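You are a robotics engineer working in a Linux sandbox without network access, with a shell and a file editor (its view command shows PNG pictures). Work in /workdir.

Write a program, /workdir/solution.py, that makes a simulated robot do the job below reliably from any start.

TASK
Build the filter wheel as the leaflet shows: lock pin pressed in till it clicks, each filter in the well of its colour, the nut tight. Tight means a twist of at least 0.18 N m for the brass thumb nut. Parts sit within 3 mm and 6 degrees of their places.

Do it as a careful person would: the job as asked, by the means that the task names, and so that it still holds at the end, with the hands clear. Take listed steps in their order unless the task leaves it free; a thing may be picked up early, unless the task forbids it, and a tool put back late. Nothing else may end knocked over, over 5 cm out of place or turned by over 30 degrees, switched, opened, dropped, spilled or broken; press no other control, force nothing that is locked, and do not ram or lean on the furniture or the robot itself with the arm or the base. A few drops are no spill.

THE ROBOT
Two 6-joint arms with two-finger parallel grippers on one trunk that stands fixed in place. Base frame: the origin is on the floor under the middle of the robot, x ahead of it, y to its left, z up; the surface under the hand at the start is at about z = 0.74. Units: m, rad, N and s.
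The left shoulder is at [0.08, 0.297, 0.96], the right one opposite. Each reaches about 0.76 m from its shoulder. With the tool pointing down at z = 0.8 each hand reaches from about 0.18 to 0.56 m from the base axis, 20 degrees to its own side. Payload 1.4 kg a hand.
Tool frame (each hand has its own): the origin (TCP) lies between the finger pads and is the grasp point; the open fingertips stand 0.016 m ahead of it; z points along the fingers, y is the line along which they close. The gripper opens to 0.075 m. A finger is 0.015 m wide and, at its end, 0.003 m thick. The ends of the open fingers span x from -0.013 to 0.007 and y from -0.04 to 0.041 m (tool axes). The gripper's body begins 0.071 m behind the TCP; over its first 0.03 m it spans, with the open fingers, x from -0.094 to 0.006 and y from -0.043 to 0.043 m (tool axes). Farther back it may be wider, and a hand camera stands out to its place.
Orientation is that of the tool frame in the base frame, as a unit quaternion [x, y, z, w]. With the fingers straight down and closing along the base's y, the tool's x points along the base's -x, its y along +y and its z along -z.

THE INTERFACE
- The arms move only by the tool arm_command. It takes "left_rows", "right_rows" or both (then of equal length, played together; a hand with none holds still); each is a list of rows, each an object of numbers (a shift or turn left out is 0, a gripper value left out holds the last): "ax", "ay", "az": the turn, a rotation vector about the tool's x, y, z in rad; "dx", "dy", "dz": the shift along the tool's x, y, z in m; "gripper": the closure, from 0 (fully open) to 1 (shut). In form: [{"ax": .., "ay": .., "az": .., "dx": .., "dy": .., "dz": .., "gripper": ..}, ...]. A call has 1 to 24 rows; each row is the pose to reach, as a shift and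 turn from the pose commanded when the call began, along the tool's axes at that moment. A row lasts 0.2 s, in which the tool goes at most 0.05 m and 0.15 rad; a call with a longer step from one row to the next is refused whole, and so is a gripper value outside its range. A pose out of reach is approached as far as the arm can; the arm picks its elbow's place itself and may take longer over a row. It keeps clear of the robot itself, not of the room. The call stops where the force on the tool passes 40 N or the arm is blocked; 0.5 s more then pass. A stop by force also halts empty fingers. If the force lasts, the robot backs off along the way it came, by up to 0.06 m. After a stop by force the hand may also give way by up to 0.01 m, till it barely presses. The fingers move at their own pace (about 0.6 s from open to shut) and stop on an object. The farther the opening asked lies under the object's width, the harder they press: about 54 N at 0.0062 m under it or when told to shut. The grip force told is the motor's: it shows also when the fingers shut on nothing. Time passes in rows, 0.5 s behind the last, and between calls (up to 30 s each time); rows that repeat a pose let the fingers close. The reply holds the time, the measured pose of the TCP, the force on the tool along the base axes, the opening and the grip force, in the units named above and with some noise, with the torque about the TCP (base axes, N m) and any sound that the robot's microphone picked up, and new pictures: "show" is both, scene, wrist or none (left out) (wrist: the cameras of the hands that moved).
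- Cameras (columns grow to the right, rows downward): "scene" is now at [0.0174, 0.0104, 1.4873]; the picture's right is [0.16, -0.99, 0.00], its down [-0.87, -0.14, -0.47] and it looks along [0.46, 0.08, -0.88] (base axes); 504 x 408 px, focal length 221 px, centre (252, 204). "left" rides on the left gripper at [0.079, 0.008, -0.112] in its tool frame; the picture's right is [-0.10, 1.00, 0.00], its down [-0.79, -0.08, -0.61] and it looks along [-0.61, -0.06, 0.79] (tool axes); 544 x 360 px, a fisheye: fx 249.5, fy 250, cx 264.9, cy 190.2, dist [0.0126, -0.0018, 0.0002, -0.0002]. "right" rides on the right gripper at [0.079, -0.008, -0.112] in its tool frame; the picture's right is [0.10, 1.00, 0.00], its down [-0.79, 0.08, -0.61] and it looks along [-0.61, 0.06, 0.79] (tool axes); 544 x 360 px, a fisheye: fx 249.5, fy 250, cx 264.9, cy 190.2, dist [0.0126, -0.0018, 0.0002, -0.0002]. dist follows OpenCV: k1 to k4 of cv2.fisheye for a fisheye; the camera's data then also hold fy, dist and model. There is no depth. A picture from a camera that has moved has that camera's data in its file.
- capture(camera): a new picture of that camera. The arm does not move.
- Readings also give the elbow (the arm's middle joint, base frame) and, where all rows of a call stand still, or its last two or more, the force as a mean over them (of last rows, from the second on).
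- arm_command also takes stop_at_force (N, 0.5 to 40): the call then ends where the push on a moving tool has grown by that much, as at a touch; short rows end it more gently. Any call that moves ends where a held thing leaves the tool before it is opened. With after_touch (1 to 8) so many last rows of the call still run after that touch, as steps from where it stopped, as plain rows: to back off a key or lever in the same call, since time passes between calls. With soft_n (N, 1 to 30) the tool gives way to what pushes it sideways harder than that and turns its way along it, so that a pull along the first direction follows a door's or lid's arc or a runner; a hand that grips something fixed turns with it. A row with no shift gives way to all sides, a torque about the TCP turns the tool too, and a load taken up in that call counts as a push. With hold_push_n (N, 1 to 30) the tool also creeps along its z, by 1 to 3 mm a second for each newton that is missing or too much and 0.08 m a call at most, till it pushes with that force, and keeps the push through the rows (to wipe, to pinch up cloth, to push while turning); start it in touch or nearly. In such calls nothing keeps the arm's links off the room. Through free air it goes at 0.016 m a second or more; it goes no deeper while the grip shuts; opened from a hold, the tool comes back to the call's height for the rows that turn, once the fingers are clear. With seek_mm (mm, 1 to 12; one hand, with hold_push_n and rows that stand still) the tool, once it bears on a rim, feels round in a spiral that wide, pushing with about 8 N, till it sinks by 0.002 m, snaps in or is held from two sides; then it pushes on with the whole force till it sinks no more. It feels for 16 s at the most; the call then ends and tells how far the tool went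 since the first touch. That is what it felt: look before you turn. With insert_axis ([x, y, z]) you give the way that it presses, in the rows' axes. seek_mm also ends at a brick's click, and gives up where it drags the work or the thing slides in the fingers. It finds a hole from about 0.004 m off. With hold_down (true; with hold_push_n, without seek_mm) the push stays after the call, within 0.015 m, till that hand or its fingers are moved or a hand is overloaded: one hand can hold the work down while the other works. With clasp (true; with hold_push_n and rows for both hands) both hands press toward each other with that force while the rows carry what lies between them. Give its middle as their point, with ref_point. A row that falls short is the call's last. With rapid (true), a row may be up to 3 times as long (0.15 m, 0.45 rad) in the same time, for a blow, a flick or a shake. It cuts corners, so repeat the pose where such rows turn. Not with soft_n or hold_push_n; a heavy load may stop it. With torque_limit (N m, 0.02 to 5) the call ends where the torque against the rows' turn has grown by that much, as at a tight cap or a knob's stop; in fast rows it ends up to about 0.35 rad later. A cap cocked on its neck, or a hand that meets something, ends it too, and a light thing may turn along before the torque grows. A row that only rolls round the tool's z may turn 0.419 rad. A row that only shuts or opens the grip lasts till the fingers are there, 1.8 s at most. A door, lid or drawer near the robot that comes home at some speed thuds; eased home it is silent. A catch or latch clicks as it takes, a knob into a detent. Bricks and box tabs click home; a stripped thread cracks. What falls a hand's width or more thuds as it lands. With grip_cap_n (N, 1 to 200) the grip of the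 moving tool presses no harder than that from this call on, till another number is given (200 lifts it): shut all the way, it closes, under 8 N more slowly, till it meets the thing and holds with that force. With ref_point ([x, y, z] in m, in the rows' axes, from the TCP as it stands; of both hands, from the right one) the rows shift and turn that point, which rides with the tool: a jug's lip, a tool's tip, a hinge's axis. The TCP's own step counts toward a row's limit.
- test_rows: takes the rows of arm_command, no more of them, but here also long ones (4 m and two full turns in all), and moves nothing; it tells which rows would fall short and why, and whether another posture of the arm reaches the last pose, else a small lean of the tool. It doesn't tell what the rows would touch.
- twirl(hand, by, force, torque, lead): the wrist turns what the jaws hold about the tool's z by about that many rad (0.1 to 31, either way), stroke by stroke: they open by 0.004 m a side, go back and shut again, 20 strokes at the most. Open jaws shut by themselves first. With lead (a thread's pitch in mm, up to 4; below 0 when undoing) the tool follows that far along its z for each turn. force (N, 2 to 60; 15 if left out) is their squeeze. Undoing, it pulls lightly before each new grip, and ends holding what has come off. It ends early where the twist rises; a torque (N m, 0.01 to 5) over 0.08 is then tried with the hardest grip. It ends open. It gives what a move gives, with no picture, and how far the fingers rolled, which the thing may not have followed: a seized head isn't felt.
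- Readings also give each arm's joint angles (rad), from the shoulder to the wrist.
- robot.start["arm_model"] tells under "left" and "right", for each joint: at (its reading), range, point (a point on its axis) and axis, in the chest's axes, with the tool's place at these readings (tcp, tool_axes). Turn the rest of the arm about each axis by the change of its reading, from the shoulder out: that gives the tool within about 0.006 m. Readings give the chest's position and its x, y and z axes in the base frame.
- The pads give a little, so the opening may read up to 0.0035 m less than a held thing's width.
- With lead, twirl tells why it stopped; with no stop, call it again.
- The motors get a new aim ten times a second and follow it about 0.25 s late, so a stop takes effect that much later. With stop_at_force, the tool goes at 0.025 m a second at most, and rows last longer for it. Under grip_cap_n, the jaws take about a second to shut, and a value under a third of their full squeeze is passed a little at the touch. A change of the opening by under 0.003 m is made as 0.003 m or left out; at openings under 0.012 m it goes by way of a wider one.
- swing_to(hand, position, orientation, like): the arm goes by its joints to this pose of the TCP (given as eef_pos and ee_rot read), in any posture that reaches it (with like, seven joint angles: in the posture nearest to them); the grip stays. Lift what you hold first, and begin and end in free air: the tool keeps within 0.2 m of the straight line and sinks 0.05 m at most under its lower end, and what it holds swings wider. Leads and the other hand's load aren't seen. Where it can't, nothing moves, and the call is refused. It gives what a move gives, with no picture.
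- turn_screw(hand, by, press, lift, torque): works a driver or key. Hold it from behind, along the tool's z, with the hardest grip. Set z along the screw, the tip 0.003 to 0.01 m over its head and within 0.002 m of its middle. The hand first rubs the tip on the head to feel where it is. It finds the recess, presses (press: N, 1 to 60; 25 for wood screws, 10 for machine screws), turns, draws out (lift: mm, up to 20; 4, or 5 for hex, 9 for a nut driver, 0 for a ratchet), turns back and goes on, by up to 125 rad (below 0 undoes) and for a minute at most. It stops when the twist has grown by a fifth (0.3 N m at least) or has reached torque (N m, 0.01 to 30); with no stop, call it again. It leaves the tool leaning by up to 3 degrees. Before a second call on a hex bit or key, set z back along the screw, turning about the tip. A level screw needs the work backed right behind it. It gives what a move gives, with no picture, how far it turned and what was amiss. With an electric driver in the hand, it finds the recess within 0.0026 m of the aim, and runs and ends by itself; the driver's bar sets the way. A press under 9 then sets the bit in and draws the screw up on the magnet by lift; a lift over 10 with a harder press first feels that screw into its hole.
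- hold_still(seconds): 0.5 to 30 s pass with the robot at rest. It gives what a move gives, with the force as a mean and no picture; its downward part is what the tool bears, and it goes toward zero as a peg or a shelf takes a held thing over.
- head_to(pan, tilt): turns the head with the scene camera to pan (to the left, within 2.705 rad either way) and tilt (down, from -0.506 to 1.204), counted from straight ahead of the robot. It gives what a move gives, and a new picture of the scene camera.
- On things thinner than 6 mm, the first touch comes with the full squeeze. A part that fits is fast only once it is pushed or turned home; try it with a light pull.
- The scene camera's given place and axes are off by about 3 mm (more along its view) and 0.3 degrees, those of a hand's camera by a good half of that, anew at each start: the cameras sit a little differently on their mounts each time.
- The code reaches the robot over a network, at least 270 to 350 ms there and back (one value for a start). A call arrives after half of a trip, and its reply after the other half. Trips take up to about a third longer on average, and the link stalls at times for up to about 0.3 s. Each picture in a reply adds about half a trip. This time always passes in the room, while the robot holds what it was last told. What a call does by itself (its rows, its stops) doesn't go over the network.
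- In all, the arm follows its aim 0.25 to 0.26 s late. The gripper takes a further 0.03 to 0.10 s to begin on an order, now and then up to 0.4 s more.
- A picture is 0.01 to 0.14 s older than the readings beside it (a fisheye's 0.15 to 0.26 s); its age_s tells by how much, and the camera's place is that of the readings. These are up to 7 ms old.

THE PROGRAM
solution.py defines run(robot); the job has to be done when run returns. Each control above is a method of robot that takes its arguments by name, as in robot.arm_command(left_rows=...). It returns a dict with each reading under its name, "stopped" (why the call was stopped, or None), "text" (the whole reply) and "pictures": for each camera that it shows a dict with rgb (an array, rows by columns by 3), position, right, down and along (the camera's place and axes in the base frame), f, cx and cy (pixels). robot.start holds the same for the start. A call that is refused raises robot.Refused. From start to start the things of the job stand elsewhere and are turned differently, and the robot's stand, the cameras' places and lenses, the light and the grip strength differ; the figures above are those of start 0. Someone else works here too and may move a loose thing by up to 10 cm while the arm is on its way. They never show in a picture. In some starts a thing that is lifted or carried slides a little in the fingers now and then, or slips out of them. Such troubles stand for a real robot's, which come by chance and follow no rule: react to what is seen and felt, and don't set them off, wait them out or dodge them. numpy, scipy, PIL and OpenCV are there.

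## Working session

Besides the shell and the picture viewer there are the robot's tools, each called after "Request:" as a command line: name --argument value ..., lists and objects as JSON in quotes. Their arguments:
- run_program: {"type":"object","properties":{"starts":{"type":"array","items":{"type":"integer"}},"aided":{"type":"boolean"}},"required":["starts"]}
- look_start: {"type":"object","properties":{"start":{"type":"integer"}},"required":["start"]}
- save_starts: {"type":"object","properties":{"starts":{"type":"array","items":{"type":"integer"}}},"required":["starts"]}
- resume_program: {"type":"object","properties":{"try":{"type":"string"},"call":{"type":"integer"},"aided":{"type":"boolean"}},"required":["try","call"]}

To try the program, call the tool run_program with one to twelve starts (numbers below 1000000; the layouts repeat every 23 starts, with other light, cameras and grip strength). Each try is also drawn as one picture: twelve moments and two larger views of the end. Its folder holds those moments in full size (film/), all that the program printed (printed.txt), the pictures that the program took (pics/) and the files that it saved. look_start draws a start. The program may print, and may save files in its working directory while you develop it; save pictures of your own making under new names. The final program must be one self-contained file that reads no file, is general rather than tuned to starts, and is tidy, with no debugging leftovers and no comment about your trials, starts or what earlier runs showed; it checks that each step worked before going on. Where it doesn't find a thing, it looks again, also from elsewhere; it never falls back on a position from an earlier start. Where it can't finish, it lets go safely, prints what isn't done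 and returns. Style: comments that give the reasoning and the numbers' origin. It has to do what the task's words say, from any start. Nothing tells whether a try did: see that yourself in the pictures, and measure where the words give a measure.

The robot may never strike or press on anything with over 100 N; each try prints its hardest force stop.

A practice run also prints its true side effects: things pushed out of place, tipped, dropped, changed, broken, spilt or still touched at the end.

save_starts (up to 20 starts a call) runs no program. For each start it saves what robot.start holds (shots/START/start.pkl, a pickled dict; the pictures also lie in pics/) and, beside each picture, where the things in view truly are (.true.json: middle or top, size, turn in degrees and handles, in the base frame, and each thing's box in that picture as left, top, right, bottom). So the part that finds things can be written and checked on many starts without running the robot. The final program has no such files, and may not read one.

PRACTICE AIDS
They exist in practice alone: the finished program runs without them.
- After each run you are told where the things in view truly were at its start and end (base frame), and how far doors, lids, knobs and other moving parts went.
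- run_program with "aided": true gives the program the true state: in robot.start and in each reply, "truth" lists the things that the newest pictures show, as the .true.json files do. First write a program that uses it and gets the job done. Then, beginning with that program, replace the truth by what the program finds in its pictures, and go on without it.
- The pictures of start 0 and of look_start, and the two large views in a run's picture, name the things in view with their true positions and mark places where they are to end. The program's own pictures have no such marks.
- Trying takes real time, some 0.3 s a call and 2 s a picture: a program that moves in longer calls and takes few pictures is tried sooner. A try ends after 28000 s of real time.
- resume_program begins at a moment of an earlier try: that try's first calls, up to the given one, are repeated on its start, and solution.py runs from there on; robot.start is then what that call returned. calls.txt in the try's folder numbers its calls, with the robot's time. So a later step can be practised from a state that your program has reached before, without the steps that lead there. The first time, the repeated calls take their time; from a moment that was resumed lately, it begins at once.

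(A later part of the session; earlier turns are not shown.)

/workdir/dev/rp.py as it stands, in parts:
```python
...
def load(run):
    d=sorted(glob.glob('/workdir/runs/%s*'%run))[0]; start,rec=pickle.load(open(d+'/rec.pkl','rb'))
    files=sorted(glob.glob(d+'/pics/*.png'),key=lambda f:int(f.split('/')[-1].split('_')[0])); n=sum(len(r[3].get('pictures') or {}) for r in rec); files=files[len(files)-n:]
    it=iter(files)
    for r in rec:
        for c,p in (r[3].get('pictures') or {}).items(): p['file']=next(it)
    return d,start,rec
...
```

```bash
cd /workdir && ./L 035_start11 | sed -n '1,200p' | grep -n -A28 "STEP diffuser" | head -64 | cut -c1-130; echo; ./L 035_start4 | grep -A32 "passed its" | head -36 | cut -c1-140
```

```text
11:STEP diffuser #23 err [-2. -1.  0.]
12- grip right merit 1.7 tilt 0>0 to [0.57 0.   0.78]
13-  held #31 lean 44 open 34.5 agr 0.65 err [-2.5 -0.8  0.1] tilt 1 true 0
14-  above #36 bel [ 0.2 -0.6 13.3] t1 true [ 0.8 -0.5 13. ] t3 agr 0.71 lamp 0.71
15-  lower #37 bel [-1.1  0.4  2.6] t1 true [-0.7  1.1  2. ] t4 agr 0.76 lamp 0.69
16-  above #38 bel [ 1.4  0.7 12.4] t0 true [ 2.4  1.1 12. ] t5 agr 0.74 lamp 0.71
17-  lower #39 bel [-0.9  0.1  2.8] t1 true [0.2 0.8 2. ] t5 agr 0.76 lamp 0.68
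18-  above #40 bel [-1.8 -0.8  9.4] t0 true [-1.4 -0.8  9. ] t6 agr 0.71 lamp 0.72
19-  lower #41 bel [-0.3 -1.6  3.1] t0 true [ 0.5 -1.4  2. ] t7 agr 0.73 lamp 0.67
20-  above #42 bel [ 2.3  3.  11.9] t0 true [ 3.1  3.  11. ] t7 agr 0.71 lamp 0.74
21-  lower #43 bel [0.4 1.1 3.2] t1 true [0.6 1.7 2. ] t7 agr 0.73 lamp 0.71
22-  above #44 bel [ 2.3  0.1 10.6] t1 true [ 3.4  0.8 10. ] t8 agr 0.68 lamp 0.72
23-  lower #45 bel [ 0.9 -0.6  3.5] t1 true [2.1 0.1 2. ] t7 agr 0.72 lamp 0.67
24-  above #46 bel [-1.6 -0.4 14.9] t0 true [-1.   0.2 14. ] t8 agr 0.68 lamp 0.72
25-  lower #47 bel [-0.9 -0.6  4.1] t0 true [-0.1 -0.2  3. ] t8 agr 0.70 lamp 0.69
26->> Setback: the diffuser stays on a rim
27-RECOVER #47 the diffuser stays on a rim
28-  above #51 bel [160.1 115.9  -9.1] t5 true [159.5 116.2  -9. ] t7 agr 0.59 lamp 0.81
29-  lower #52 bel [163.4 119.3 -36.7] t4 true [162.7 119.4 -37. ] t2 agr 0.73 lamp 0.84
30:STEP diffuser #60 err [-4. -2. -1.]
31- grip left merit 1.7 tilt 0>0 to [0.57 0.   0.78]
32-  held #67 lean 40 open 34.2 agr 0.76 err [-2.3 -0.  -1.1] tilt 1 true 0
33-  above #72 bel [-0.5 -0.2 12.6] t1 true [-1.4 -0.8 13. ] t1 agr 0.66 lamp 0.83
34-  lower #73 bel [ 1.   0.9 -0.2] t1 true [1.2 0.5 0. ] t0 agr 0.82 lamp 0.83
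35-  seated diffuser True 0.50 #76 bel [ 0.2  0.4 -0.5] t0 true [0.2 0.8 0. ] t0 agr 0.92 lamp 0.82
36-  seated collar True 0.61 #81 bel [-0.3 -0.2 -0.5] t0 true [-0.2 -0.3  0. ] t0 agr 0.66 lamp 0.86
37-  seated diffuser True 0.51 #81 bel [ 0.1  0.3 -0.4] t0 true [0.2 0.8 0. ] t0 agr 0.80 lamp 0.86
38-STEP turret #81 err [-1. -1. -1.]
39- grip left merit 2.5 tilt 0>0 to [ 0.52 -0.01  0.81]
40-  held #89 lean 30 open 29.4 agr 0.84 err [-1.  -1.  -1.3] tilt 0 true 0
41-  above #93 bel [ 5.1  5.4 52.4] t2 true [ 6.   4.9 53. ] t2 agr 0.77 lamp 0.78
42-  lower #94 bel [ 1.6  1.7 34.4] t1 true [ 1.5  1.2 35. ] t1 agr 0.75 lamp 0.80
43-  above #95 bel [ 2.3  1.  34.2] t1 true [ 2.1 -0.1 35. ] t1 agr 0.76 lamp 0.80
44-  lower #96 bel [ 0.2  0.3 16.7] t0 true [ 0.8 -0.7 17. ] t0 agr 0.75 lamp 0.80
45-  above #96 bel [ 0.2  0.3 16.7] t0 true [ 0.8 -0.7 17. ] t0 agr 0.75 lamp 0.80
46-  lower #97 bel [ 0.2  0.3 -0.4] t0 true [ 0.8 -0.7  0. ] t0 agr 0.75 lamp 0.81
47-  seated turret True 0.62 #100 bel [ 0.2  0.3 -0.4] t0 true [ 0.8 -0.7  0. ] t0 agr 0.74 lamp 0.75
48-STEP pin #100 err [-1.  2. -1.]
49- aligned #100-114 true 0.0
50- grip left merit 2.1 tilt 90>90 to [0.33 0.   0.75]
51-  held #126 lean -0 open 12.6 agr 0.52 err [-0.4  1.3 -0.9] tilt 91 true 90
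52-  above #129 bel [-17.8 170.2 -31.7] t91 true [-23.3 166.7 -23.5] t88 agr 0.78 lamp 0.86
53-  lower #130 bel [-17.6 172.9 -60.1] t91 true [-23.3 169.8 -51.5] t87 agr 0.69 lamp 0.81
54-STEP pin #134 err [-3.  1. -1.]
55- aligned #134-134 true 0.0
56- grip left merit 1.5 tilt 90>0 to [0.49 0.07 0.8 ]
57-  held #144 lean 47 open 12.6 agr 0.79 err [-3.6  1.4 -0.1] tilt 88 true 90
58-  above #150 bel [ 0.8 -1.6 24.4] t1 true [ 0.3 -1.2 24.5] t2 agr 0.77 lamp 0.78

>> Setback: stopped in row 10 (right hand): the force on the tool passed its limit at 40 N (the readings are from after the stop); the comma
RECOVER #122 stopped in row 10 (right hand): the force on the tool passed its limit at 40 N (the readings are from after the stop); the comm
STEP pin #131 err [-2.  1. -1.]
 grip right merit -0.0 tilt 0>0 to [ 0.53 -0.05  0.8 ]
>> Setback: the pin is not where it was
RECOVER #137 the pin is not where it was
 LOCATE pin {'c': array([ 0.53, -0.05,  0.8 ]), 'yaw': 128.0, 'tilt': 0, 'z': [0.781, 0.815]}
 located [-2.8 -0.3 -1.3] tilt 1 {'c': array([ 0.53, -0.05,  0.8 ]), 'yaw': 128.0, 'tilt': 0, 'z': [0.781, 0.815]}
STEP pin #148 err [-3.  0. -0.]
 grip right merit 0.0 tilt 0>0 to [ 0.53 -0.05  0.8 ]
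>> Setback: the pin is not where it was
RECOVER #153 the pin is not where it was
 LOCATE pin {'c': array([ 0.53, -0.05,  0.8 ]), 'yaw': 128.0, 'tilt': 0, 'z': [0.781, 0.815]}
 located [-2.5  1.  -0.1] tilt 0 {'c': array([ 0.53, -0.05,  0.8 ]), 'yaw': 128.0, 'tilt': 0, 'z': [0.781, 0.815]}
STEP pin #164 err [-3.  1.  0.]
 grip right merit 0.1 tilt 0>0 to [ 0.53 -0.04  0.81]
  held #170 lean -12 open 13.0 agr 0.68 err [-2.8  1.7 -0. ] tilt 3 true 1
  push 19 False #171 bel [ 0.3 -0.5 -0.7] t3 true [ 0.  -0.5 -0.5] t0 agr 0.68 lamp 0.74
  push 19 False #172 bel [ 0.3 -0.4 -0.9] t3 true [ 0.  -0.5 -0.5] t0 agr 0.67 lamp 0.75
  seated pin True 0.67 #175 bel [ 0. -0. -0.] t0 true [ 0.  -0.5 -0.5] t0 agr 0.79 lamp 0.71
STEP purple #175 err [-2.  2.  0.]
 grip right merit 2.0 tilt 0>0 to [0.5  0.09 0.8 ]
  held #183 lean 40 open 31.0 agr 0.80 err [-2.8  1.9  1.2] tilt 1 true 0
  above #188 bel [ 0.5 -1.6 11.6] t0 true [ 0.5 -1.8 10.8] t2 agr 0.83 lamp 0.73
  lower #189 bel [-0.2 -0.3  1.3] t0 true [0.5 0.2 0.8] t2 agr 0.84 lamp 0.74
  seated purple True 0.47 #192 bel [-0.4 -0.   0.3] t0 true [ 0.5  0.2 -0.2] t0 agr 0.86 lamp 0.78
STEP blue #192 err [-3.  2.  0.]
 grip left merit 2.1 tilt 0>0 to [0.56 0.09 0.8 ]
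  held #203 lean 30 open 30.9 agr 0.82 err [-2.7  0.9  0.7] tilt 1 true 0
  above #208 bel [-0.1  0.4  9.5] t0 true [0.6 0.2 8.8] t1 agr 0.84 lamp 0.82
  lower #209 bel [ 0.2 -0.1  1.5] t0 true [ 0.6 -0.8  1.8] t1 agr 0.85 lamp 0.82
  seated blue True 0.55 #212 bel [-0.3 -0.1 -0.3] t0 true [-0.4 -0.8 -0.2] t0 agr 0.86 lamp 0.81
STEP green #212 err [-2.  2.  0.]
 grip right merit 1.8 tilt 0>0 to [0.58 0.04 0.8 ]
--
  #122  right=23 t 435.4 F [3.1, 0.4, 2.8] open 0.0126 57.7 STOP stopped in row 10 (right hand): the force on the tool passed its limit at 4
```

```bash
cd /workdir && ./L 035_start7 -a | awk '/LOCATE pin/{f=1} f{print}' | head -120 | sed -E 's/ open [0-9.]+ [0-9.]+//' | cut -c1-150 | grep -v -E '^  #[0-9]+ +(left|right)=[0-9]+ t [0-9.]+ F \[[^]]*\] *$' | head -60
```

```text
 LOCATE pin {'c': array([0.3 , 0.4 , 0.75]), 'yaw': -120.0, 'tilt': 90, 'z': [0.739, 0.755]}
  #61 head_to pan=0.15 tilt=1.0 t 219.0 F [-0.6, 1.2, -0.5]  
  inspect #62 0.83 [306.66 403.37   0.  ] tilt 90
 located [ 1.3  3.  -0.6] tilt 90 {'c': array([0.3 , 0.4 , 0.75]), 'yaw': -120.0, 'tilt': 90, 'z': [0.739, 0.755]}
 aligned #70-82 true 0.0
 grip left merit 2.1 tilt -90>-90 to [0.34 0.04 0.75]
  confirm #87 pin 0.17 [-92.4  -3.8  -0.6]
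>> Setback: the pin is not where it was
RECOVER #87 the pin is not where it was
 LOCATE pin {'c': array([0.39, 0.41, 0.75]), 'yaw': 83.0, 'tilt': 90, 'z': [0.738, 0.756]}
  #91  left=19 t 324.7 F [0.4, 1.6, 1.1]  left hand out of reach, approached as far as the arm can: row 13 (row 13: the arm would meet the robot's bod
>> Setback: the hand falls short of its goal
RECOVER #91 the hand falls short of its goal
  #95 swing_to t 335.4 F [-1.0, -0.3, -0.8]  
  #97 head_to pan=0.15 tilt=1.0 t 341.4 F [-0.6, 0.4, -0.7]  
STEP pin #97 err [ 2.  3. -1.]
 aligned #97-97 true 0.0
 grip left merit 1.7 tilt -90>-90 to [ 0.34 -0.16  0.75]
  held #104 lean 20 open 12.5 agr 0.62 err [ 2.9  4.  -1.5] tilt 91 true 90
  above #109 bel [-33.4 404.4 -31.9] t91 true [-26.  399.1 -25.5] t87 agr 0.65 lamp -1.00
  lower #110 bel [-30.3 403.2 -57.9] t90 true [-21.9 398.2 -51.5] t87 agr 0.58 lamp -1.00
STEP pin #114 err [-2.  4. -1.]
 aligned #114-114 true 0.0
 grip right merit 1.4 tilt -90>0 to [0.32 0.25 0.8 ]
  held #126 lean -37 open 12.9 agr 0.67 err [-0.4  3.4 -2.2] tilt 91 true 90
  above #132 bel [ 2.   0.5 21.6] t0 true [ 2.   0.5 21.5] t1 agr 0.74 lamp 0.71
  lower #133 bel [ 0.5  0.4 10.5] t0 true [ 0.  -0.5 10.5] t0 agr 0.66 lamp 0.72
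  above #133 bel [ 0.5  0.4 10.5] t0 true [ 0.  -0.5 10.5] t0 agr 0.66 lamp 0.72
  lower #134 bel [ 0.3 -0.1  9.7] t1 true [ 0.  -0.5  9.5] t0 agr 0.69 lamp 0.72
  push 14 False #135 bel [ 0.4 -0.1  5.2] t0 true [ 0.  -0.5  5.5] t0 agr 0.68 lamp 0.72
  seated pin True 0.82 #138 bel [ 0.1 -0.1  5.3] t0 true [ 0.  -0.5  5.5] t0 agr 0.81 lamp 0.73
STEP pin #138 err [ 2.  3. -2.]
 grip left merit 3.2 tilt 0>0 to [0.32 0.25 0.81]
  held #147 lean -0 open 12.7 agr 0.63 err [ 1.   3.6 -2. ] tilt 0 true 0
```

```bash
cd /workdir && ./L 035_start4 -a | awk '/#113 /{f=1} /#171 /{f=0} f{print}' | sed -E 's/stops so far.*//' | cut -c1-200 | grep -v -E '#1(2[3-9]|3[89]|4[0-7]|5[4-9]|6[0-3]) '
```

```text
  #113  left=6 t 401.0 F [2.1, 1.5, 1.8] open 0.0239 0.1  
  #114  right=24 t 406.9 F [-5.8, -2.8, -0.6] open 0.024 0.2  
  #115  right=5 t 408.8 F [-1.8, -0.3, -0.3] open 0.024 0.1  
  #116  right=8 t 411.8 F [-0.7, -0.2, 0.8] open 0.024 0.0  
  #117  right=15 t 416.2 F [-1.3, 0.2, 0.1] open 0.024 0.0  
  #118  right=4 t 418.7 F [-1.3, -1.2, -0.1] open 0.0131 58.0  
  #119  right=3 t 420.1 F [-1.6, 0.1, 0.9] open 0.0131 57.7  
  held #119 lean -12 open 13.1 agr 0.71 err [-0.8 -0.  -1.3] tilt 2 true 0
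  #120  right=23 t 426.1 F [-0.1, -0.2, 0.9] open 0.013 57.8  
  push 19 False #120 bel [ 0.5 -0.3  4.5] t3 true [ 1.  -0.5  4.5] t0 agr 0.68 lamp 0.75
  #121  right=23 t 432.1 F [-0.2, -0.7, 0.3] open 0.013 58.1  
  push 24 False #121 bel [ 0.4 -0.1  3.6] t3 true [ 0.  -0.5  3.5] t0 agr 0.67 lamp 0.75
  #122  right=23 t 435.4 F [3.1, 0.4, 2.8] open 0.0126 57.7 STOP stopped in row 10 (right hand): the force on the tool passed its limit at 40 N (the readings are from after the stop); the commanded po
>> Setback: stopped in row 10 (right hand): the force on the tool passed its limit at 40 N (the readings are from after the stop); the commanded pose is now the measured one
RECOVER #122 stopped in row 10 (right hand): the force on the tool passed its limit at 40 N (the readings are from after the stop); the commanded pose is now the measured one
  #130  right=3 t 454.4 F [-0.5, 0.6, 0.6] open 0.0236 0.0  
  #131 head_to pan=0.15 tilt=1.0 t 455.8 F [0.1, -0.6, 0.2] open 0.0236 0.1  
STEP pin #131 err [-2.  1. -1.]
 grip right merit -0.0 tilt 0>0 to [ 0.53 -0.05  0.8 ]
  #132  right=24 t 463.3 F [-1.9, -1.1, 0.3] open 0.0236 0.1  
  #133  right=2 t 464.6 F [-3.6, -1.8, -0.8] open 0.0236 0.1  
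  #134  right=6 t 466.8 F [1.0, 0.3, -1.0] open 0.0236 0.0  
  #135  right=8 t 469.8 F [0.2, 0.2, 0.4] open 0.0236 0.0  
  #136  right=16 t 474.4 F [0.9, 0.0, 0.2] open 0.0236 0.1  
  #137  right=4 t 476.8 F [-0.4, -0.1, 0.2] open 0.0202 57.9  
>> Setback: the pin is not where it was
RECOVER #137 the pin is not where it was
 LOCATE pin {'c': array([ 0.53, -0.05,  0.8 ]), 'yaw': 128.0, 'tilt': 0, 'z': [0.781, 0.815]}
 located [-2.8 -0.3 -1.3] tilt 1 {'c': array([ 0.53, -0.05,  0.8 ]), 'yaw': 128.0, 'tilt': 0, 'z': [0.781, 0.815]}
  #148 head_to pan=0.15 tilt=1.0 t 505.9 F [-0.1, -1.4, -0.1] open 0.0746 0.1  
STEP pin #148 err [-3.  0. -0.]
 grip right merit 0.0 tilt 0>0 to [ 0.53 -0.05  0.8 ]
  #149  right=24 t 513.6 F [1.1, 0.3, -0.7] open 0.0238 0.1  
  #150  right=4 t 515.3 F [-1.6, -1.0, -0.6] open 0.0238 0.1  
  #151  right=8 t 518.3 F [-0.7, -0.5, 0.9] open 0.0238 0.0  
  #152  right=16 t 522.9 F [0.9, 0.1, 1.0] open 0.0238 0.1  
  #153  right=4 t 525.3 F [1.8, 0.2, 1.2] open 0.0202 58.0  
>> Setback: the pin is not where it was
RECOVER #153 the pin is not where it was
 LOCATE pin {'c': array([ 0.53, -0.05,  0.8 ]), 'yaw': 128.0, 'tilt': 0, 'z': [0.781, 0.815]}
 located [-2.5  1.  -0.1] tilt 0 {'c': array([ 0.53, -0.05,  0.8 ]), 'yaw': 128.0, 'tilt': 0, 'z': [0.781, 0.815]}
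  #164 head_to pan=0.15 tilt=1.0 t 554.4 F [0.0, -0.1, -0.6] open 0.0747 0.1  
STEP pin #164 err [-3.  1.  0.]
 grip right merit 0.1 tilt 0>0 to [ 0.53 -0.04  0.81]
  #165  right=24 t 562.0 F [1.5, 1.1, 1.3] open 0.024 0.0  
  #166  right=4 t 563.7 F [-3.0, -0.5, -0.6] open 0.024 0.0  
  #167  right=8 t 566.7 F [-0.4, 0.3, 0.4] open 0.024 0.1  
  #168  right=15 t 571.1 F [0.3, 0.2, 0.4] open 0.024 0.1  
  #169  right=4 t 573.5 F [1.5, 0.2, 1.2] open 0.013 58.0  
  #170  right=3 t 575.0 F [1.2, -0.1, 0.8] open 0.013 58.3  
  held #170 lean -12 open 13.0 agr 0.68 err [-2.8  1.7 -0. ] tilt 3 true 1
```

```bash
cd /workdir && cat > tmp/nt.py <<'E'
import sys,pickle,glob,numpy as np
for d in sorted(glob.glob('/workdir/runs/%s_*'%sys.argv[1])):
    st,rec=pickle.load(open(d+'/rec.pkl','rb'))
    idx=[i for i,r in enumerate(rec) if 'torque_limit' in r[2]]
    if not idx: continue
    side='left' if 'left_rows' in rec[idx[-1]][2] else 'right'
    free=[rec[i][3][side+'_ft_torque'][2] for i in idx[:-1]]
    out=[]
    for r in rec[idx[-1]:idx[-1]+12]:
        t=[x for x in r[3].get('truth') or [] if 'nut' in x['name']]
        out.append('%.2f/%s'%(r[3][side+'_ft_torque'][2],int(t[0]['yaw']) if t else '-'))
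        if r[3][side+'_finger_force']<3: break
    print(d.split('/')[-1],side,len(idx),'free %.2f..%.2f'%(min(free),max(free)),' '.join(out),'grip',rec[idx[-1]][3][side+'_finger_force'])
E
python tmp/nt.py 035
```

```text
035_start0 left 23 free 0.00..0.08 -0.02/124 0.23/123 0.35/120 0.37/117 0.04/117 -0.01/117 grip 54.2
035_start1 left 23 free 0.00..0.09 -0.10/148 0.31/147 0.44/143 0.01/143 -0.01/143 grip 60.0
035_start11 right 32 free 0.01..0.09 -0.05/13 0.19/11 0.14/11 0.10/11 0.25/10 0.31/8 0.54/5 -0.01/5 -0.02/5 grip 53.5
035_start12 left 36 free 0.00..0.09 -0.05/-29 0.24/-30 0.37/-33 -0.03/-33 -0.04/-33 grip 53.2
035_start13 left 23 free 0.01..0.10 -0.03/88 0.29/87 0.41/84 0.04/84 0.00/84 grip 53.7
035_start15 left 28 free -0.03..0.12 -0.02/-50 0.18/-51 0.26/-55 0.28/-58 0.31/-59 0.28/-60 0.26/-60 0.32/-60 0.41/-61 0.04/-61 -0.01/-61 grip 54.9
035_start16 left 24 free -0.01..0.10 -0.01/-110 0.24/-111 0.39/-114 -0.02/-115 -0.01/-115 grip 60.3
035_start17 left 23 free -0.01..0.08 -0.03/156 0.23/156 0.38/152 0.04/152 0.01/152 grip 58.1
035_start4 left 28 free 0.01..0.11 0.08/-35 0.69/-35 0.18/-35 0.00/-35 grip 57.9
035_start6 left 33 free 0.00..0.10 -0.06/178 0.29/176 0.36/173 0.53/169 -0.01/169 -0.03/169 grip 55.2
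035_start7 left 23 free 0.00..0.10 -0.04/-61 0.26/-62 0.35/-65 0.48/-68 -0.08/-68 -0.02/-68 grip 55.9
035_start8 left 23 free 0.01..0.10 -0.08/-12 0.21/-13 0.29/-15 0.33/-18 0.43/-21 0.03/-21 0.00/-21 grip 52.8
```

View /workdir/runs/035_start16/film.png

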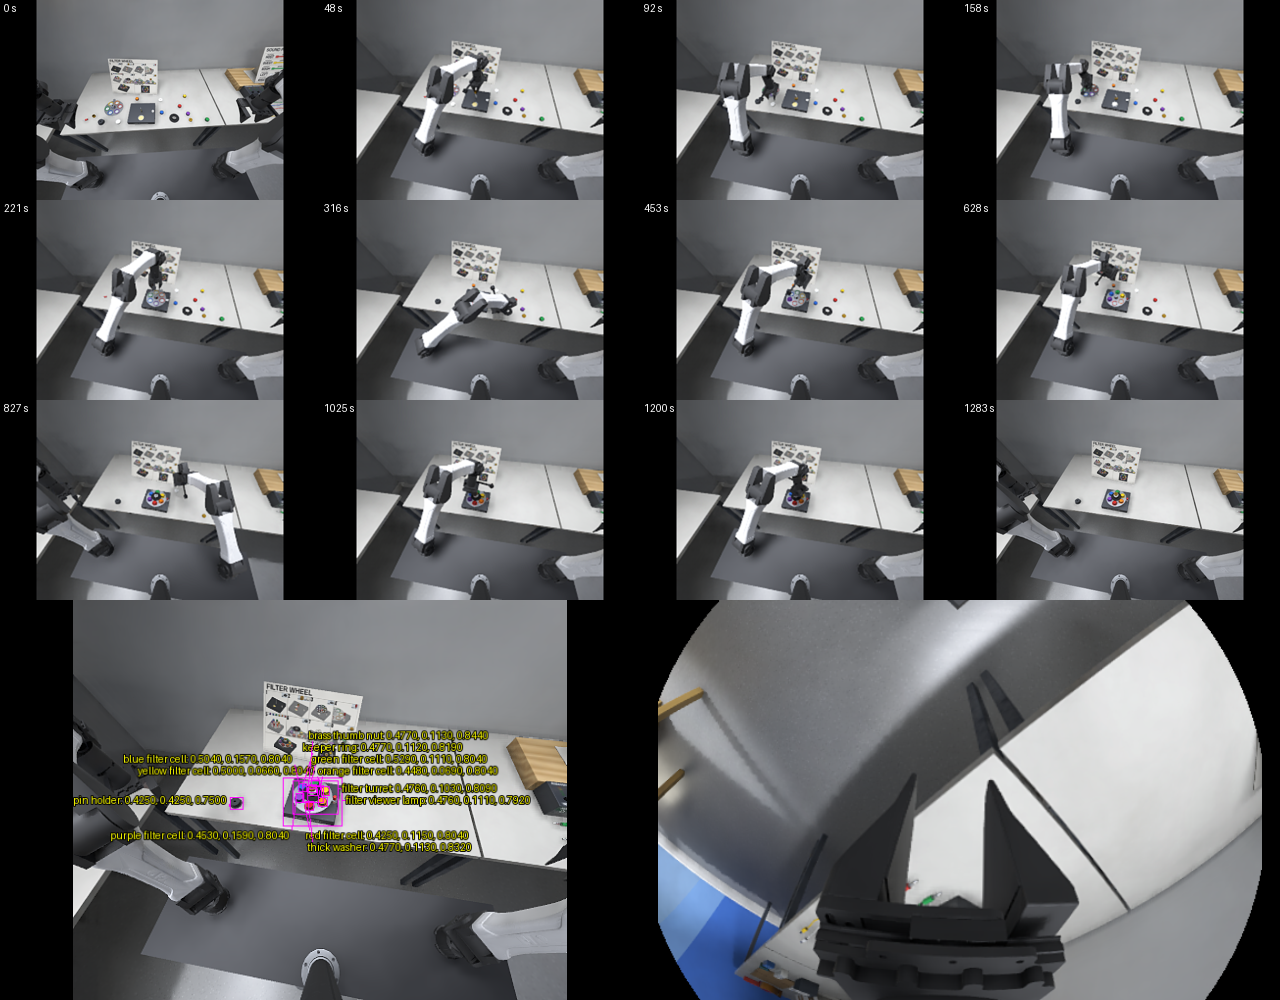

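```bash
cd /workdir && cat > tmp/nt2.py <<'E'
import sys,pickle,glob,numpy as np
from scipy.spatial.transform import Rotation
for d in sorted(glob.glob('/workdir/runs/%s_*'%sys.argv[1])):
    st,rec=pickle.load(open(d+'/rec.pkl','rb'))
    idx=[i for i,r in enumerate(rec) if 'torque_limit' in r[2]]
    if not idx: continue
    side='left' if 'left_rows' in rec[idx[-1]][2] else 'right'
    tot=0; last=None; hand=None; miss=0; ht=0; out=[]
    for i in range(idx[0]-1,len(rec)):
        r=rec[i][3]; t=[x for x in r.get('truth') or [] if 'nut' in x['name']]
        if not t: miss+=1; continue
        y=t[0]['yaw']
        if last is not None: tot+=((last-y+20)%360)-20
        last=y
        if i>=idx[-1]-1 and r[side+'_finger_force']>3:
            R=Rotation.from_quat(r[side+'_ee_rot']).as_matrix(); h=np.degrees(np.arctan2(R[1,1],R[0,1]))
            out.append('%d:%.2f(h%.0f F%.0f)'%(tot,r[side+'_ft_torque'][2],h,np.linalg.norm(r[side+'_ft_force'])))
    print(d.split('/')[-1],'miss',miss,'total',tot,' '.join(out))
E
python tmp/nt2.py 035; python tmp/nt2.py 032; python - <<'E'
import pickle
st,rec=pickle.load(open('/workdir/runs/035_start4/rec.pkl','rb'))
for r in rec[497:503]: print(r[0],r[3]['text'][:900].replace('\n',' | ')[:700]); print([x for x in r[3].get('truth') or [] if 'nut' in x['name']])
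E
```

```text
035_start0 left 23 free 0.00..0.08 -0.02/124 0.23/123 0.35/120 0.37/117 0.04/117 -0.01/117 grip 54.2
035_start1 left 23 free 0.00..0.09 -0.10/148 0.31/147 0.44/143 0.01/143 -0.01/143 grip 60.0
035_start11 right 32 free 0.01..0.09 -0.05/13 0.19/11 0.14/11 0.10/11 0.25/10 0.31/8 0.54/5 -0.01/5 -0.02/5 grip 53.5
035_start12 left 36 free 0.00..0.09 -0.05/-29 0.24/-30 0.37/-33 -0.03/-33 -0.04/-33 grip 53.2
035_start13 left 23 free 0.01..0.10 -0.03/88 0.29/87 0.41/84 0.04/84 0.00/84 grip 53.7
035_start15 left 28 free -0.03..0.12 -0.02/-50 0.18/-51 0.26/-55 0.28/-58 0.31/-59 0.28/-60 0.26/-60 0.32/-60 0.41/-61 0.04/-61 -0.01/-61 grip 54.9
035_start16 left 24 free -0.01..0.10 -0.01/-110 0.24/-111 0.39/-114 -0.02/-115 -0.01/-115 grip 60.3
035_start17 left 23 free -0.01..0.08 -0.03/156 0.23/156 0.38/152 0.04/152 0.01/152 grip 58.1
035_start4 left 28 free 0.01..0.11 0.08/-35 0.69/-35 0.18/-35 0.00/-35 grip 57.9
035_start6 left 33 free 0.00..0.10 -0.06/178 0.29/176 0.36/173 0.53/169 -0.01/169 -0.03/169 grip 55.2
035_start7 left 23 free 0.00..0.10 -0.04/-61 0.26/-62 0.35/-65 0.48/-68 -0.08/-68 -0.02/-68 grip 55.9
035_start8 left 23 free 0.01..0.10 -0.08/-12 0.21/-13 0.29/-15 0.33/-18 0.43/-21 0.03/-21 0.00/-21 grip 52.8
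035_start0 miss 0 total 2170.0 2144:0.00(h38 F5) 2163:-0.02(h19 F1) 2164:0.23(h18 F2) 2167:0.35(h14 F3) 2170:0.37(h11 F0) 2170:0.04(h11 F1)
035_start1 miss 0 total 2169.0 2150:0.06(h48 F2) 2164:-0.10(h33 F1) 2165:0.31(h32 F2) 2169:0.44(h29 F3) 2169:0.01(h29 F1)
035_start11 miss 0 total 2170.0 2150:0.09(h115 F1) 2162:-0.05(h103 F3) 2164:0.19(h101 F1) 2164:0.14(h96 F1) 2164:0.10(h92 F1) 2165:0.25(h89 F3) 2167:0.31(h85 F2) 2170:0.54(h81 F2) 2170:-0.01(h82 F1)
035_start12 miss 0 total 2166.0 2142:0.04(h78 F6) 2162:-0.05(h58 F1) 2163:0.24(h57 F3) 2166:0.37(h53 F6) 2166:-0.03(h53 F2)
035_start13 miss 0 total 2168.0 2148:0.03(h50 F3) 2164:-0.03(h35 F0) 2165:0.29(h33 F3) 2168:0.41(h30 F4) 2168:0.04(h30 F1)
035_start15 miss 0 total 2173.0 2145:0.01(h120 F2) 2162:-0.02(h104 F1) 2163:0.18(h102 F3) 2167:0.26(h98 F2) 2170:0.28(h95 F1) 2171:0.31(h90 F2) 2172:0.28(h86 F3) 2172:0.26(h82 F4) 2172:0.32(h79 F2) 2173:0.41(h75 F2) 2173:0.04(h75 F0)
035_start16 miss 0 total 2168.0 2120:0.02(h-179 F1) 2163:-0.01(h139 F1) 2164:0.24(h137 F2) 2167:0.39(h134 F2) 2168:-0.02(h134 F1)
035_start17 miss 0 total 2166.0 2142:0.04(h40 F5) 2162:-0.03(h21 F0) 2162:0.23(h20 F1) 2166:0.38(h16 F1) 2166:0.04(h16 F1)
035_start4 miss 0 total 2160.0 2151:0.00(h129 F3) 2160:0.08(h95 F1) 2160:0.69(h94 F5) 2160:0.18(h94 F2)
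035_start6 miss 0 total 2169.0 2120:0.02(h142 F1) 2160:-0.06(h100 F3) 2162:0.29(h99 F2) 2165:0.36(h95 F1) 2169:0.53(h91 F2) 2169:-0.01(h92 F1)
035_start7 miss 0 total 2170.0 2144:0.05(h51 F2) 2163:-0.04(h32 F2) 2164:0.26(h31 F0) 2167:0.35(h27 F2) 2170:0.48(h24 F4) 2170:-0.08(h24 F3)
035_start8 miss 0 total 2170.0 2099:0.06(h34 F3) 2161:-0.08(h-29 F1) 2162:0.21(h-31 F2) 2164:0.29(h-35 F4) 2167:0.33(h-38 F1) 2170:0.43(h-42 F2) 2170:0.03(h-42 F4)
032_start14 right 31 free 0.00..0.11 -0.05/83 0.23/82 0.28/79 0.30/76 0.52/73 -0.05/73 -0.02/73 grip 53.7
032_start2 left 24 free 0.02..0.09 -0.07/68 0.20/67 0.31/64 0.41/61 -0.02/61 0.00/61 grip 52.4
032_start3 left 28 free -0.04..0.12 -0.09/-76 0.24/-77 0.09/-77 0.25/-78 0.33/-80 0.32/-83 0.38/-86 -0.03/-87 -0.01/-87 grip 59.9
032_start14 miss 0 total 2171.0 2115:0.02(h178 F2) 2161:-0.05(h130 F1) 2162:0.23(h128 F2) 2165:0.28(h124 F4) 2168:0.30(h121 F4) 2171:0.52(h117 F5) 2171:-0.05(h117 F2)
032_start2 miss 0 total 2168.0 2125:-0.02(h-179 F2) 2161:-0.07(h145 F1) 2162:0.20(h143 F4) 2165:0.31(h140 F4) 2168:0.41(h136 F2) 2168:-0.02(h136 F2)
032_start3 miss 0 total 2172.0 2144:0.00(h124 F1) 2161:-0.09(h68 F2) 2162:0.24(h66 F1) 2162:0.09(h62 F2) 2163:0.25(h59 F1) 2165:0.33(h55 F2) 2168:0.32(h51 F1) 2171:0.38(h47 F1) 2172:-0.03(h48 F2)
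498 t: 1709.4 | left_eef_pos: [0.5323, 0.0411, 0.8541] | left_ee_rot: [-0.323, 0.888, 0.098, 0.313] | left_ft_force: [-1.4, 1.4, 0.3] | left_ft_torque: [0.03, 0.02, -0.03] | left_opening: 0.0383 | left_finger_force: 0.0 | left_joint angles: [0.621, 1.016, 0.0, 0.853, 1.045, 2.204, 1.244] | left_elbow: [0.259, 0.158, 1.099] | right_eef_pos: [0.2396, -0.5001, 1.0031] | right_ee_rot: [0.425, 0.905, 0.012, -0.012] | right_ft_force: [0.6, -0.3, 0.2] | right_ft_torque: [0.0, -0.03, 0.0] | right_opening: 0.0383 | right_finger_force: 0.1 | right_joint angles: [-0.852, 0.188, 0.0, 1.532, 1.454, 1.559, 0.026] | right_elbow: [0.106, -0.352, 1.2189] | left joints allow a turn about the tool's z of: [0.698, 
[{'name': 'brass thumb nut', 'centre': [0.532, 0.042, 0.844], 'size': [0.028, 0.028, 0.015], 'yaw': -25.0, 'tilt': 0, 'foot_top_z': [0.837, 0.852]}]
499 t: 1711.2 | left_eef_pos: [0.5316, 0.0429, 0.8535] | left_ee_rot: [-0.32, 0.889, 0.1, 0.313] | left_ft_force: [2.1, -1.9, 1.3] | left_mean force: [1.72, -1.48, 1.2] | left_ft_torque: [0.11, 0.14, 0.0] | left_opening: 0.0268 | left_finger_force: 58.0 | left_joint angles: [0.621, 1.014, 0.0, 0.862, 1.044, 2.206, 1.239] | left_elbow: [0.2579, 0.1581, 1.1001] | right_eef_pos: [0.2396, -0.5001, 1.0031] | right_ee_rot: [0.425, 0.905, 0.012, -0.012] | right_ft_force: [0.2, 0.0, -0.4] | right_mean force: [-0.05, 0.1, -0.1] | right_ft_torque: [-0.03, 0.01, 0.04] | right_opening: 0.0383 | right_finger_force: 0.2 | right_joint angles: [-0.852, 0.188, 0.0, 1.532, 1.454, 1.559, 0.026] | right_elbow: [0.1
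[{'name': 'brass thumb nut', 'centre': [0.532, 0.042, 0.844], 'size': [0.028, 0.028, 0.015], 'yaw': -26.0, 'tilt': 0, 'foot_top_z': [0.837, 0.852]}]
500 t: 1715.8 | left_eef_pos: [0.5292, 0.0446, 0.8514] | left_ee_rot: [-0.052, 0.944, -0.005, 0.326] | left_ft_force: [0.1, 0.7, -0.5] | left_ft_torque: [0.14, -0.07, 0.08] | left_opening: 0.0266 | left_finger_force: 57.9 | left_joint angles: [0.565, 0.737, 0.0, 1.414, 0.419, 1.929, 0.569] | left_elbow: [0.2269, 0.1939, 1.1559] | right_eef_pos: [0.2396, -0.5001, 1.0031] | right_ee_rot: [0.425, 0.905, 0.012, -0.012] | right_ft_force: [-0.1, -0.5, -0.2] | right_ft_torque: [-0.02, 0.02, 0.01] | right_opening: 0.0383 | right_finger_force: 0.0 | right_joint angles: [-0.852, 0.188, 0.0, 1.532, 1.454, 1.559, 0.026] | right_elbow: [0.106, -0.352, 1.2189] | left joints allow a turn about the tool's z of:
[{'name': 'brass thumb nut', 'centre': [0.532, 0.042, 0.844], 'size': [0.028, 0.028, 0.015], 'yaw': -35.0, 'tilt': 0, 'foot_top_z': [0.837, 0.852]}]
501 t: 1717.7 | left_eef_pos: [0.5294, 0.0447, 0.8512] | left_ee_rot: [-0.043, 0.946, -0.013, 0.322] | left_ft_force: [-4.8, -0.2, 0.8] | left_ft_torque: [0.15, -0.06, 0.69] | left_opening: 0.0266 | left_finger_force: 58.4 | left_joint angles: [0.559, 0.735, 0.0, 1.415, 0.415, 1.902, 0.552] | left_elbow: [0.2269, 0.1959, 1.156] | right_eef_pos: [0.2396, -0.5001, 1.0031] | right_ee_rot: [0.425, 0.905, 0.012, -0.012] | right_ft_force: [-0.4, 0.6, 0.1] | right_ft_torque: [0.05, -0.01, -0.03] | right_opening: 0.0383 | right_finger_force: 0.0 | right_joint angles: [-0.852, 0.188, 0.0, 1.532, 1.454, 1.559, 0.026] | right_elbow: [0.106, -0.352, 1.2189] | left joints allow a turn about the tool's z of: 
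[{'name': 'brass thumb nut', 'centre': [0.532, 0.042, 0.844], 'size': [0.028, 0.028, 0.015], 'yaw': -35.0, 'tilt': 0, 'foot_top_z': [0.837, 0.852]}]
502 t: 1719.4 | left_eef_pos: [0.5294, 0.0449, 0.8514] | left_ee_rot: [-0.044, 0.945, -0.012, 0.323] | left_ft_force: [-1.0, 1.7, -0.4] | left_ft_torque: [0.1, -0.09, 0.18] | left_opening: 0.0266 | left_finger_force: 58.7 | left_joint angles: [0.56, 0.733, 0.0, 1.419, 0.412, 1.908, 0.553] | left_elbow: [0.2269, 0.1959, 1.156] | right_eef_pos: [0.2397, -0.5001, 1.0031] | right_ee_rot: [0.425, 0.905, 0.012, -0.012] | right_ft_force: [0.1, -0.4, 1.1] | right_ft_torque: [0.0, -0.01, 0.04] | right_opening: 0.0383 | right_finger_force: 0.1 | right_joint angles: [-0.852, 0.188, 0.0, 1.532, 1.454, 1.559, 0.026] | right_elbow: [0.106, -0.352, 1.2189] | left joints allow a turn about the tool's z of: [2.6
[{'name': 'brass thumb nut', 'centre': [0.532, 0.042, 0.844], 'size': [0.028, 0.028, 0.015], 'yaw': -35.0, 'tilt': 0, 'foot_top_z': [0.837, 0.852]}]
503 t: 1721.2 | left_eef_pos: [0.5295, 0.0446, 0.8516] | left_ee_rot: [-0.044, 0.945, -0.013, 0.323] | left_ft_force: [-1.5, 0.6, 0.1] | left_mean force: [-1.65, 0.7, -0.38] | left_ft_torque: [0.01, -0.04, 0.0] | left_opening: 0.0376 | left_finger_force: 0.0 | left_joint angles: [0.559, 0.733, 0.0, 1.417, 0.414, 1.906, 0.553] | left_elbow: [0.2269, 0.1959, 1.156] | right_eef_pos: [0.2396, -0.5001, 1.0031] | right_ee_rot: [0.425, 0.905, 0.012, -0.012] | right_ft_force: [1.0, 0.1, 0.4] | right_mean force: [-0.01, 0.18, -0.23] | right_ft_torque: [-0.02, 0.03, 0.0] | right_opening: 0.0383 | right_finger_force: 0.0 | right_joint angles: [-0.852, 0.188, 0.0, 1.532, 1.454, 1.559, 0.026] | right_elbow: 
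[{'name': 'brass thumb nut', 'centre': [0.532, 0.042, 0.844], 'size': [0.028, 0.028, 0.015], 'yaw': -35.0, 'tilt': 0, 'foot_top_z': [0.837, 0.852]}]
```

```bash
cd /workdir && cat > tmp/nt3.py <<'E'
import sys,pickle,glob,numpy as np
from scipy.spatial.transform import Rotation
for run in sys.argv[1:]:
    st,rec=pickle.load(open('/workdir/runs/%s/rec.pkl'%run,'rb'))
    idx=[i for i,r in enumerate(rec) if 'torque_limit' in r[2]]
    side='left' if 'left_rows' in rec[idx[-1]][2] else 'right'
    def st(i):
        r=rec[i][3]; t=[x for x in r.get('truth') or [] if 'nut' in x['name']]; R=Rotation.from_quat(r[side+'_ee_rot']).as_matrix()
        return (t[0]['yaw'] if t else np.nan),np.degrees(np.arctan2(R[1,1],R[0,1])),r[side+'_ft_torque'][2],r[side+'_opening']*1e3,t[0]['foot_top_z'][0] if t else 0
    print(run,'before',[st(i)[0] for i in range(idx[0]-14,idx[0])])
    print(' '.join('%.0f/%.0f:%.2f'%((st(i-1)[0]-st(i)[0]+20)%360-20,(st(i-1)[1]-st(i)[1]+20)%360-20,st(i)[2]) for i in idx))
E
python tmp/nt3.py 035_start4 035_start15 035_start11 035_start0; grep "^  nut" runs/035_start4/log.txt | tail -4
```

```text
035_start4 before [-35.0, -35.0, -35.0, -35.0, -35.0, -35.0, -35.0, -35.0, -35.0, -35.0, -35.0, -35.0, -35.0, -35.0]
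108/108:0.02 107/107:0.04 107/108:0.09 107/107:0.07 107/108:0.03 108/108:0.08 107/108:0.07 107/108:0.04 108/107:0.05 106/108:0.01 108/108:0.06 106/108:0.02 108/108:0.06 66/67:0.05 41/40:0.03 66/67:0.05 41/41:0.05 67/67:0.06 40/40:0.03 65/67:0.04 41/41:0.06 72/67:0.11 41/40:0.10 66/67:0.08 40/41:0.04 67/67:0.04 38/40:0.04 9/34:0.08
035_start15 before [-49.0, -48.0, -48.0, -48.0, -48.0, -48.0, -48.0, -48.0, -48.0, -48.0, -48.0, -48.0, -48.0, -48.0]
102/102:0.04 102/102:0.05 102/102:0.05 102/102:0.07 103/102:0.05 101/102:-0.03 102/102:0.00 102/102:0.01 103/102:0.05 102/102:0.04 101/102:0.03 102/102:0.07 102/102:0.02 102/102:0.08 103/102:0.03 67/68:0.12 33/34:0.05 68/67:0.06 35/35:0.04 68/68:0.05 33/34:-0.03 68/68:0.06 34/34:0.09 69/68:0.04 34/34:0.06 67/68:0.02 33/34:0.04 17/16:-0.02
035_start11 before [-14.0, -14.0, 15.0, 16.0, 16.0, 16.0, 16.0, 16.0, 16.0, 16.0, 16.0, 16.0, 16.0, 15.0]
92/92:0.03 93/92:0.05 91/92:0.04 92/92:0.08 91/92:0.06 91/92:0.02 91/92:0.04 91/92:0.06 91/92:0.02 91/92:0.03 91/92:0.05 93/93:0.05 92/93:0.05 92/92:0.06 93/92:0.05 93/92:0.08 66/65:0.08 28/27:0.03 65/65:0.05 28/27:0.05 65/66:0.03 27/27:0.01 63/65:0.08 27/27:0.06 65/66:0.06 27/27:0.01 65/65:0.08 27/27:0.05 63/65:0.08 27/27:0.02 43/65:0.09 12/12:-0.05
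035_start0 before [130.0, 130.0, 127.0, 127.0, 127.0, 127.0, 127.0, 127.0, 127.0, 127.0, 127.0, 127.0, 127.0, 127.0]
135/135:0.05 88/87:0.08 135/135:0.05 87/87:0.05 134/135:0.08 87/87:0.06 136/135:0.04 88/87:0.06 133/136:0.07 86/86:0.08 135/136:0.06 87/87:0.05 135/135:0.03 87/87:0.06 69/71:0.05 79/79:0.06 70/72:0.04 71/71:0.03 79/79:0.07 73/72:0.02 71/71:0.06 78/78:0.00 19/19:-0.02
  nut #477 twist 0.10 z 98.1 true [0.837, 0.852]
  nut #485 twist 0.04 z 97.6 true [0.837, 0.852]
  nut #493 twist 0.04 z 97.8 true [0.837, 0.852]
  nut #501 twist 0.69 z 97.0 true [0.837, 0.852]
```

```bash
cd /workdir && tail -3 runs/035_start4/calls.txt | cut -c1-200; grep -n -E "^ *(49[0-9]|50[0-4])\b" runs/035_start4/calls.txt | cut -c1-160; ls runs/035_start4 | grep ck | tr '\n' ' '; sed -n 40,80p dev/rp.py; ./L 035_start4 -a | tail -32 | cut -c1-120
```

```text
508 1733.2 s arm_command
509 1739.8 s arm_command
510 1741.1 s head_to
490:490 1680.8 s arm_command
491:491 1682.6 s arm_command
492:492 1688.3 s arm_command
493:493 1692.2 s arm_command
494:494 1693.8 s arm_command
495:495 1695.7 s arm_command
496:496 1701.3 s arm_command
497:497 1705.2 s arm_command
498:498 1709.4 s arm_command
499:499 1711.2 s arm_command
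500:500 1715.8 s arm_command
501:501 1717.7 s arm_command
502:502 1719.4 s arm_command
503:503 1721.2 s arm_command
504:504 1723.7 s arm_command
ck110.pkl ck122.pkl ck131.pkl ck137.pkl ck148.pkl ck153.pkl ck164.pkl ck175.pkl ck192.pkl ck20.pkl ck212.pkl ck229.pkl ck245.pkl ck261.pkl ck283.pkl ck3.pkl ck309.pkl ck328.pkl ck344.pkl ck37.pkl ck58.pkl ck89.pkl     except Stop: pass
    finally: Arm.take=take
    return job,R
if __name__=='__main__':
    a=sys.argv[1:]; o={'-c':'0,0,544,360','-s':'1','-n':'3'}
    for k in list(o):
        if k in a: i=a.index(k); o[k]=a[i+1]; del a[i:i+2]
    run,ck,*want=a; want=list(map(int,want)); ims=[]; s=int(o['-s']); x0,y0,x1,y1=[s*int(v) for v in o['-c'].split(',')]
    def hook(job,arm,R,p):
        if R.n in want:
            im=overlay(job.world,arm.view,p['rgb'],s)[y0:y1,x0:x1].copy(); cv2.putText(im,str(R.n),(4,20),0,.6,(0,0,255),2); ims.append(im)
            print(R.n,{k[:3]:'%.2f %s'%(v,dj.err(job.parts[k])) for k,v in arm.seen.items() if np.linalg.norm(job.parts[k].pose()[0]-arm.hand.pose()[0])<.15})
    replay(run,int(ck),max(want),hook); montage(ims,int(o['-n']),'/workdir/tmp/a.png')
  nut #485 twist 0.04 z 97.6 true [0.837, 0.852]
  #486  left=4 t 1665.4 F [1.8, -1.6, 1.4] open 0.0269 57.8  stops so far: 1, the hardest at 40 N
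  #487  left=4 t 1667.3 F [0.6, 1.0, 0.3] open 0.0379 0.1  stops so far: 1, the hardest at 40 N
  #488  left=23 t 1672.8 F [-1.0, 1.3, 0.0] open 0.0379 0.0  stops so far: 1, the hardest at 40 N
  #489  left=15 t 1676.7 F [-0.6, -0.2, -0.1] open 0.0379 0.1  stops so far: 1, the hardest at 40 N
  #490  left=13 t 1680.8 F [-3.5, 2.7, -0.4] open 0.0379 0.0  stops so far: 1, the hardest at 40 N
  #491  left=4 t 1682.6 F [-0.1, -0.1, -0.7] open 0.0263 58.1  stops so far: 1, the hardest at 40 N
  #492  left=24 torque_limit=0.2 t 1688.3 F [-0.4, 0.1, 1.2] open 0.0263 57.7  stops so far: 1, the hardest at 40 N
  #493  left=15 torque_limit=0.2 t 1692.2 F [-2.4, 0.6, -0.6] open 0.0263 57.7  stops so far: 1, the hardest at 40 N
  nut #493 twist 0.04 z 97.8 true [0.837, 0.852]
  #494  left=4 t 1693.8 F [2.9, 0.8, 2.3] open 0.0263 58.2  stops so far: 1, the hardest at 40 N
  #495  left=4 t 1695.7 F [1.4, 0.7, 0.7] open 0.0383 0.0  stops so far: 1, the hardest at 40 N
  #496  left=23 t 1701.3 F [-4.4, 4.4, -0.8] open 0.0383 0.1  stops so far: 1, the hardest at 40 N
  #497  left=15 t 1705.2 F [0.7, -0.1, -0.1] open 0.0383 0.0  stops so far: 1, the hardest at 40 N
  #498  left=13 t 1709.4 F [-1.4, 1.4, 0.3] open 0.0383 0.0  stops so far: 1, the hardest at 40 N
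  #499  left=4 t 1711.2 F [2.1, -1.9, 1.3] open 0.0268 58.0  stops so far: 1, the hardest at 40 N
  #500  left=24 torque_limit=0.2 t 1715.8 F [0.1, 0.7, -0.5] open 0.0266 57.9 STOP stopped in row 15 (left hand): the to
  #501  left=5 t 1717.7 F [-4.8, -0.2, 0.8] open 0.0266 58.4  stops so far: 1, the hardest at 40 N
  nut #501 twist 0.69 z 97.0 true [0.837, 0.852]
  #502  left=4 t 1719.4 F [-1.0, 1.7, -0.4] open 0.0266 58.7  stops so far: 1, the hardest at 40 N
  #503  left=4 t 1721.2 F [-1.5, 0.6, 0.1] open 0.0376 0.0  stops so far: 1, the hardest at 40 N
  #504  left=8 t 1723.7 F [0.2, 0.3, -0.7] open 0.0376 0.1  stops so far: 1, the hardest at 40 N
  #505  left=4 t 1726.2 F [-0.3, -0.1, 0.0] open 0.0376 0.0  stops so far: 1, the hardest at 40 N
  #506 swing_to t 1727.3 F [1.3, -0.5, 0.0] open 0.0376 0.1  stops so far: 1, the hardest at 40 N
  #507  left=14 t 1731.0 F [-2.8, 0.9, -0.1] open 0.0746 0.0  stops so far: 1, the hardest at 40 N
  #508  left=6 t 1733.2 F [-0.6, -0.1, 0.1] open 0.0746 0.1  stops so far: 1, the hardest at 40 N
  seated keeper True 0.52 #508 bel [0.4 0.1 0.2] t2 true [ 1.  1. -0.] t0 agr 0.80 lamp 0.86
  seated washer True 0.50 #508 bel [ 0.1 -0.  -0.4] t0 true [ 1.  1. -0.] t0 agr 0.87 lamp 0.86
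  seated nut True 0.72 #508 bel [-0.1 -0.3 -6. ] t0 true [ 0. -0. -6.] t0 agr 0.75 lamp 0.86
  #509  left=24 t 1739.8 F [-0.5, -0.4, 0.7] open 0.0746 0.0  stops so far: 1, the hardest at 40 N
  #510 head_to pan=0.15 tilt=1.0 t 1741.1 F [0.7, -0.7, -0.7] open 0.0383 0.0  stops so far: 1, the hardest at 40 N
END ok done 13 calls 510 real 4028 | tur [1.  0.2 0. ] t0 pin [ 0.  -0.5 -0.5] t0 pur [ 0.5  1.2 -0.2] t0 blu [ 0.6  0.2
```

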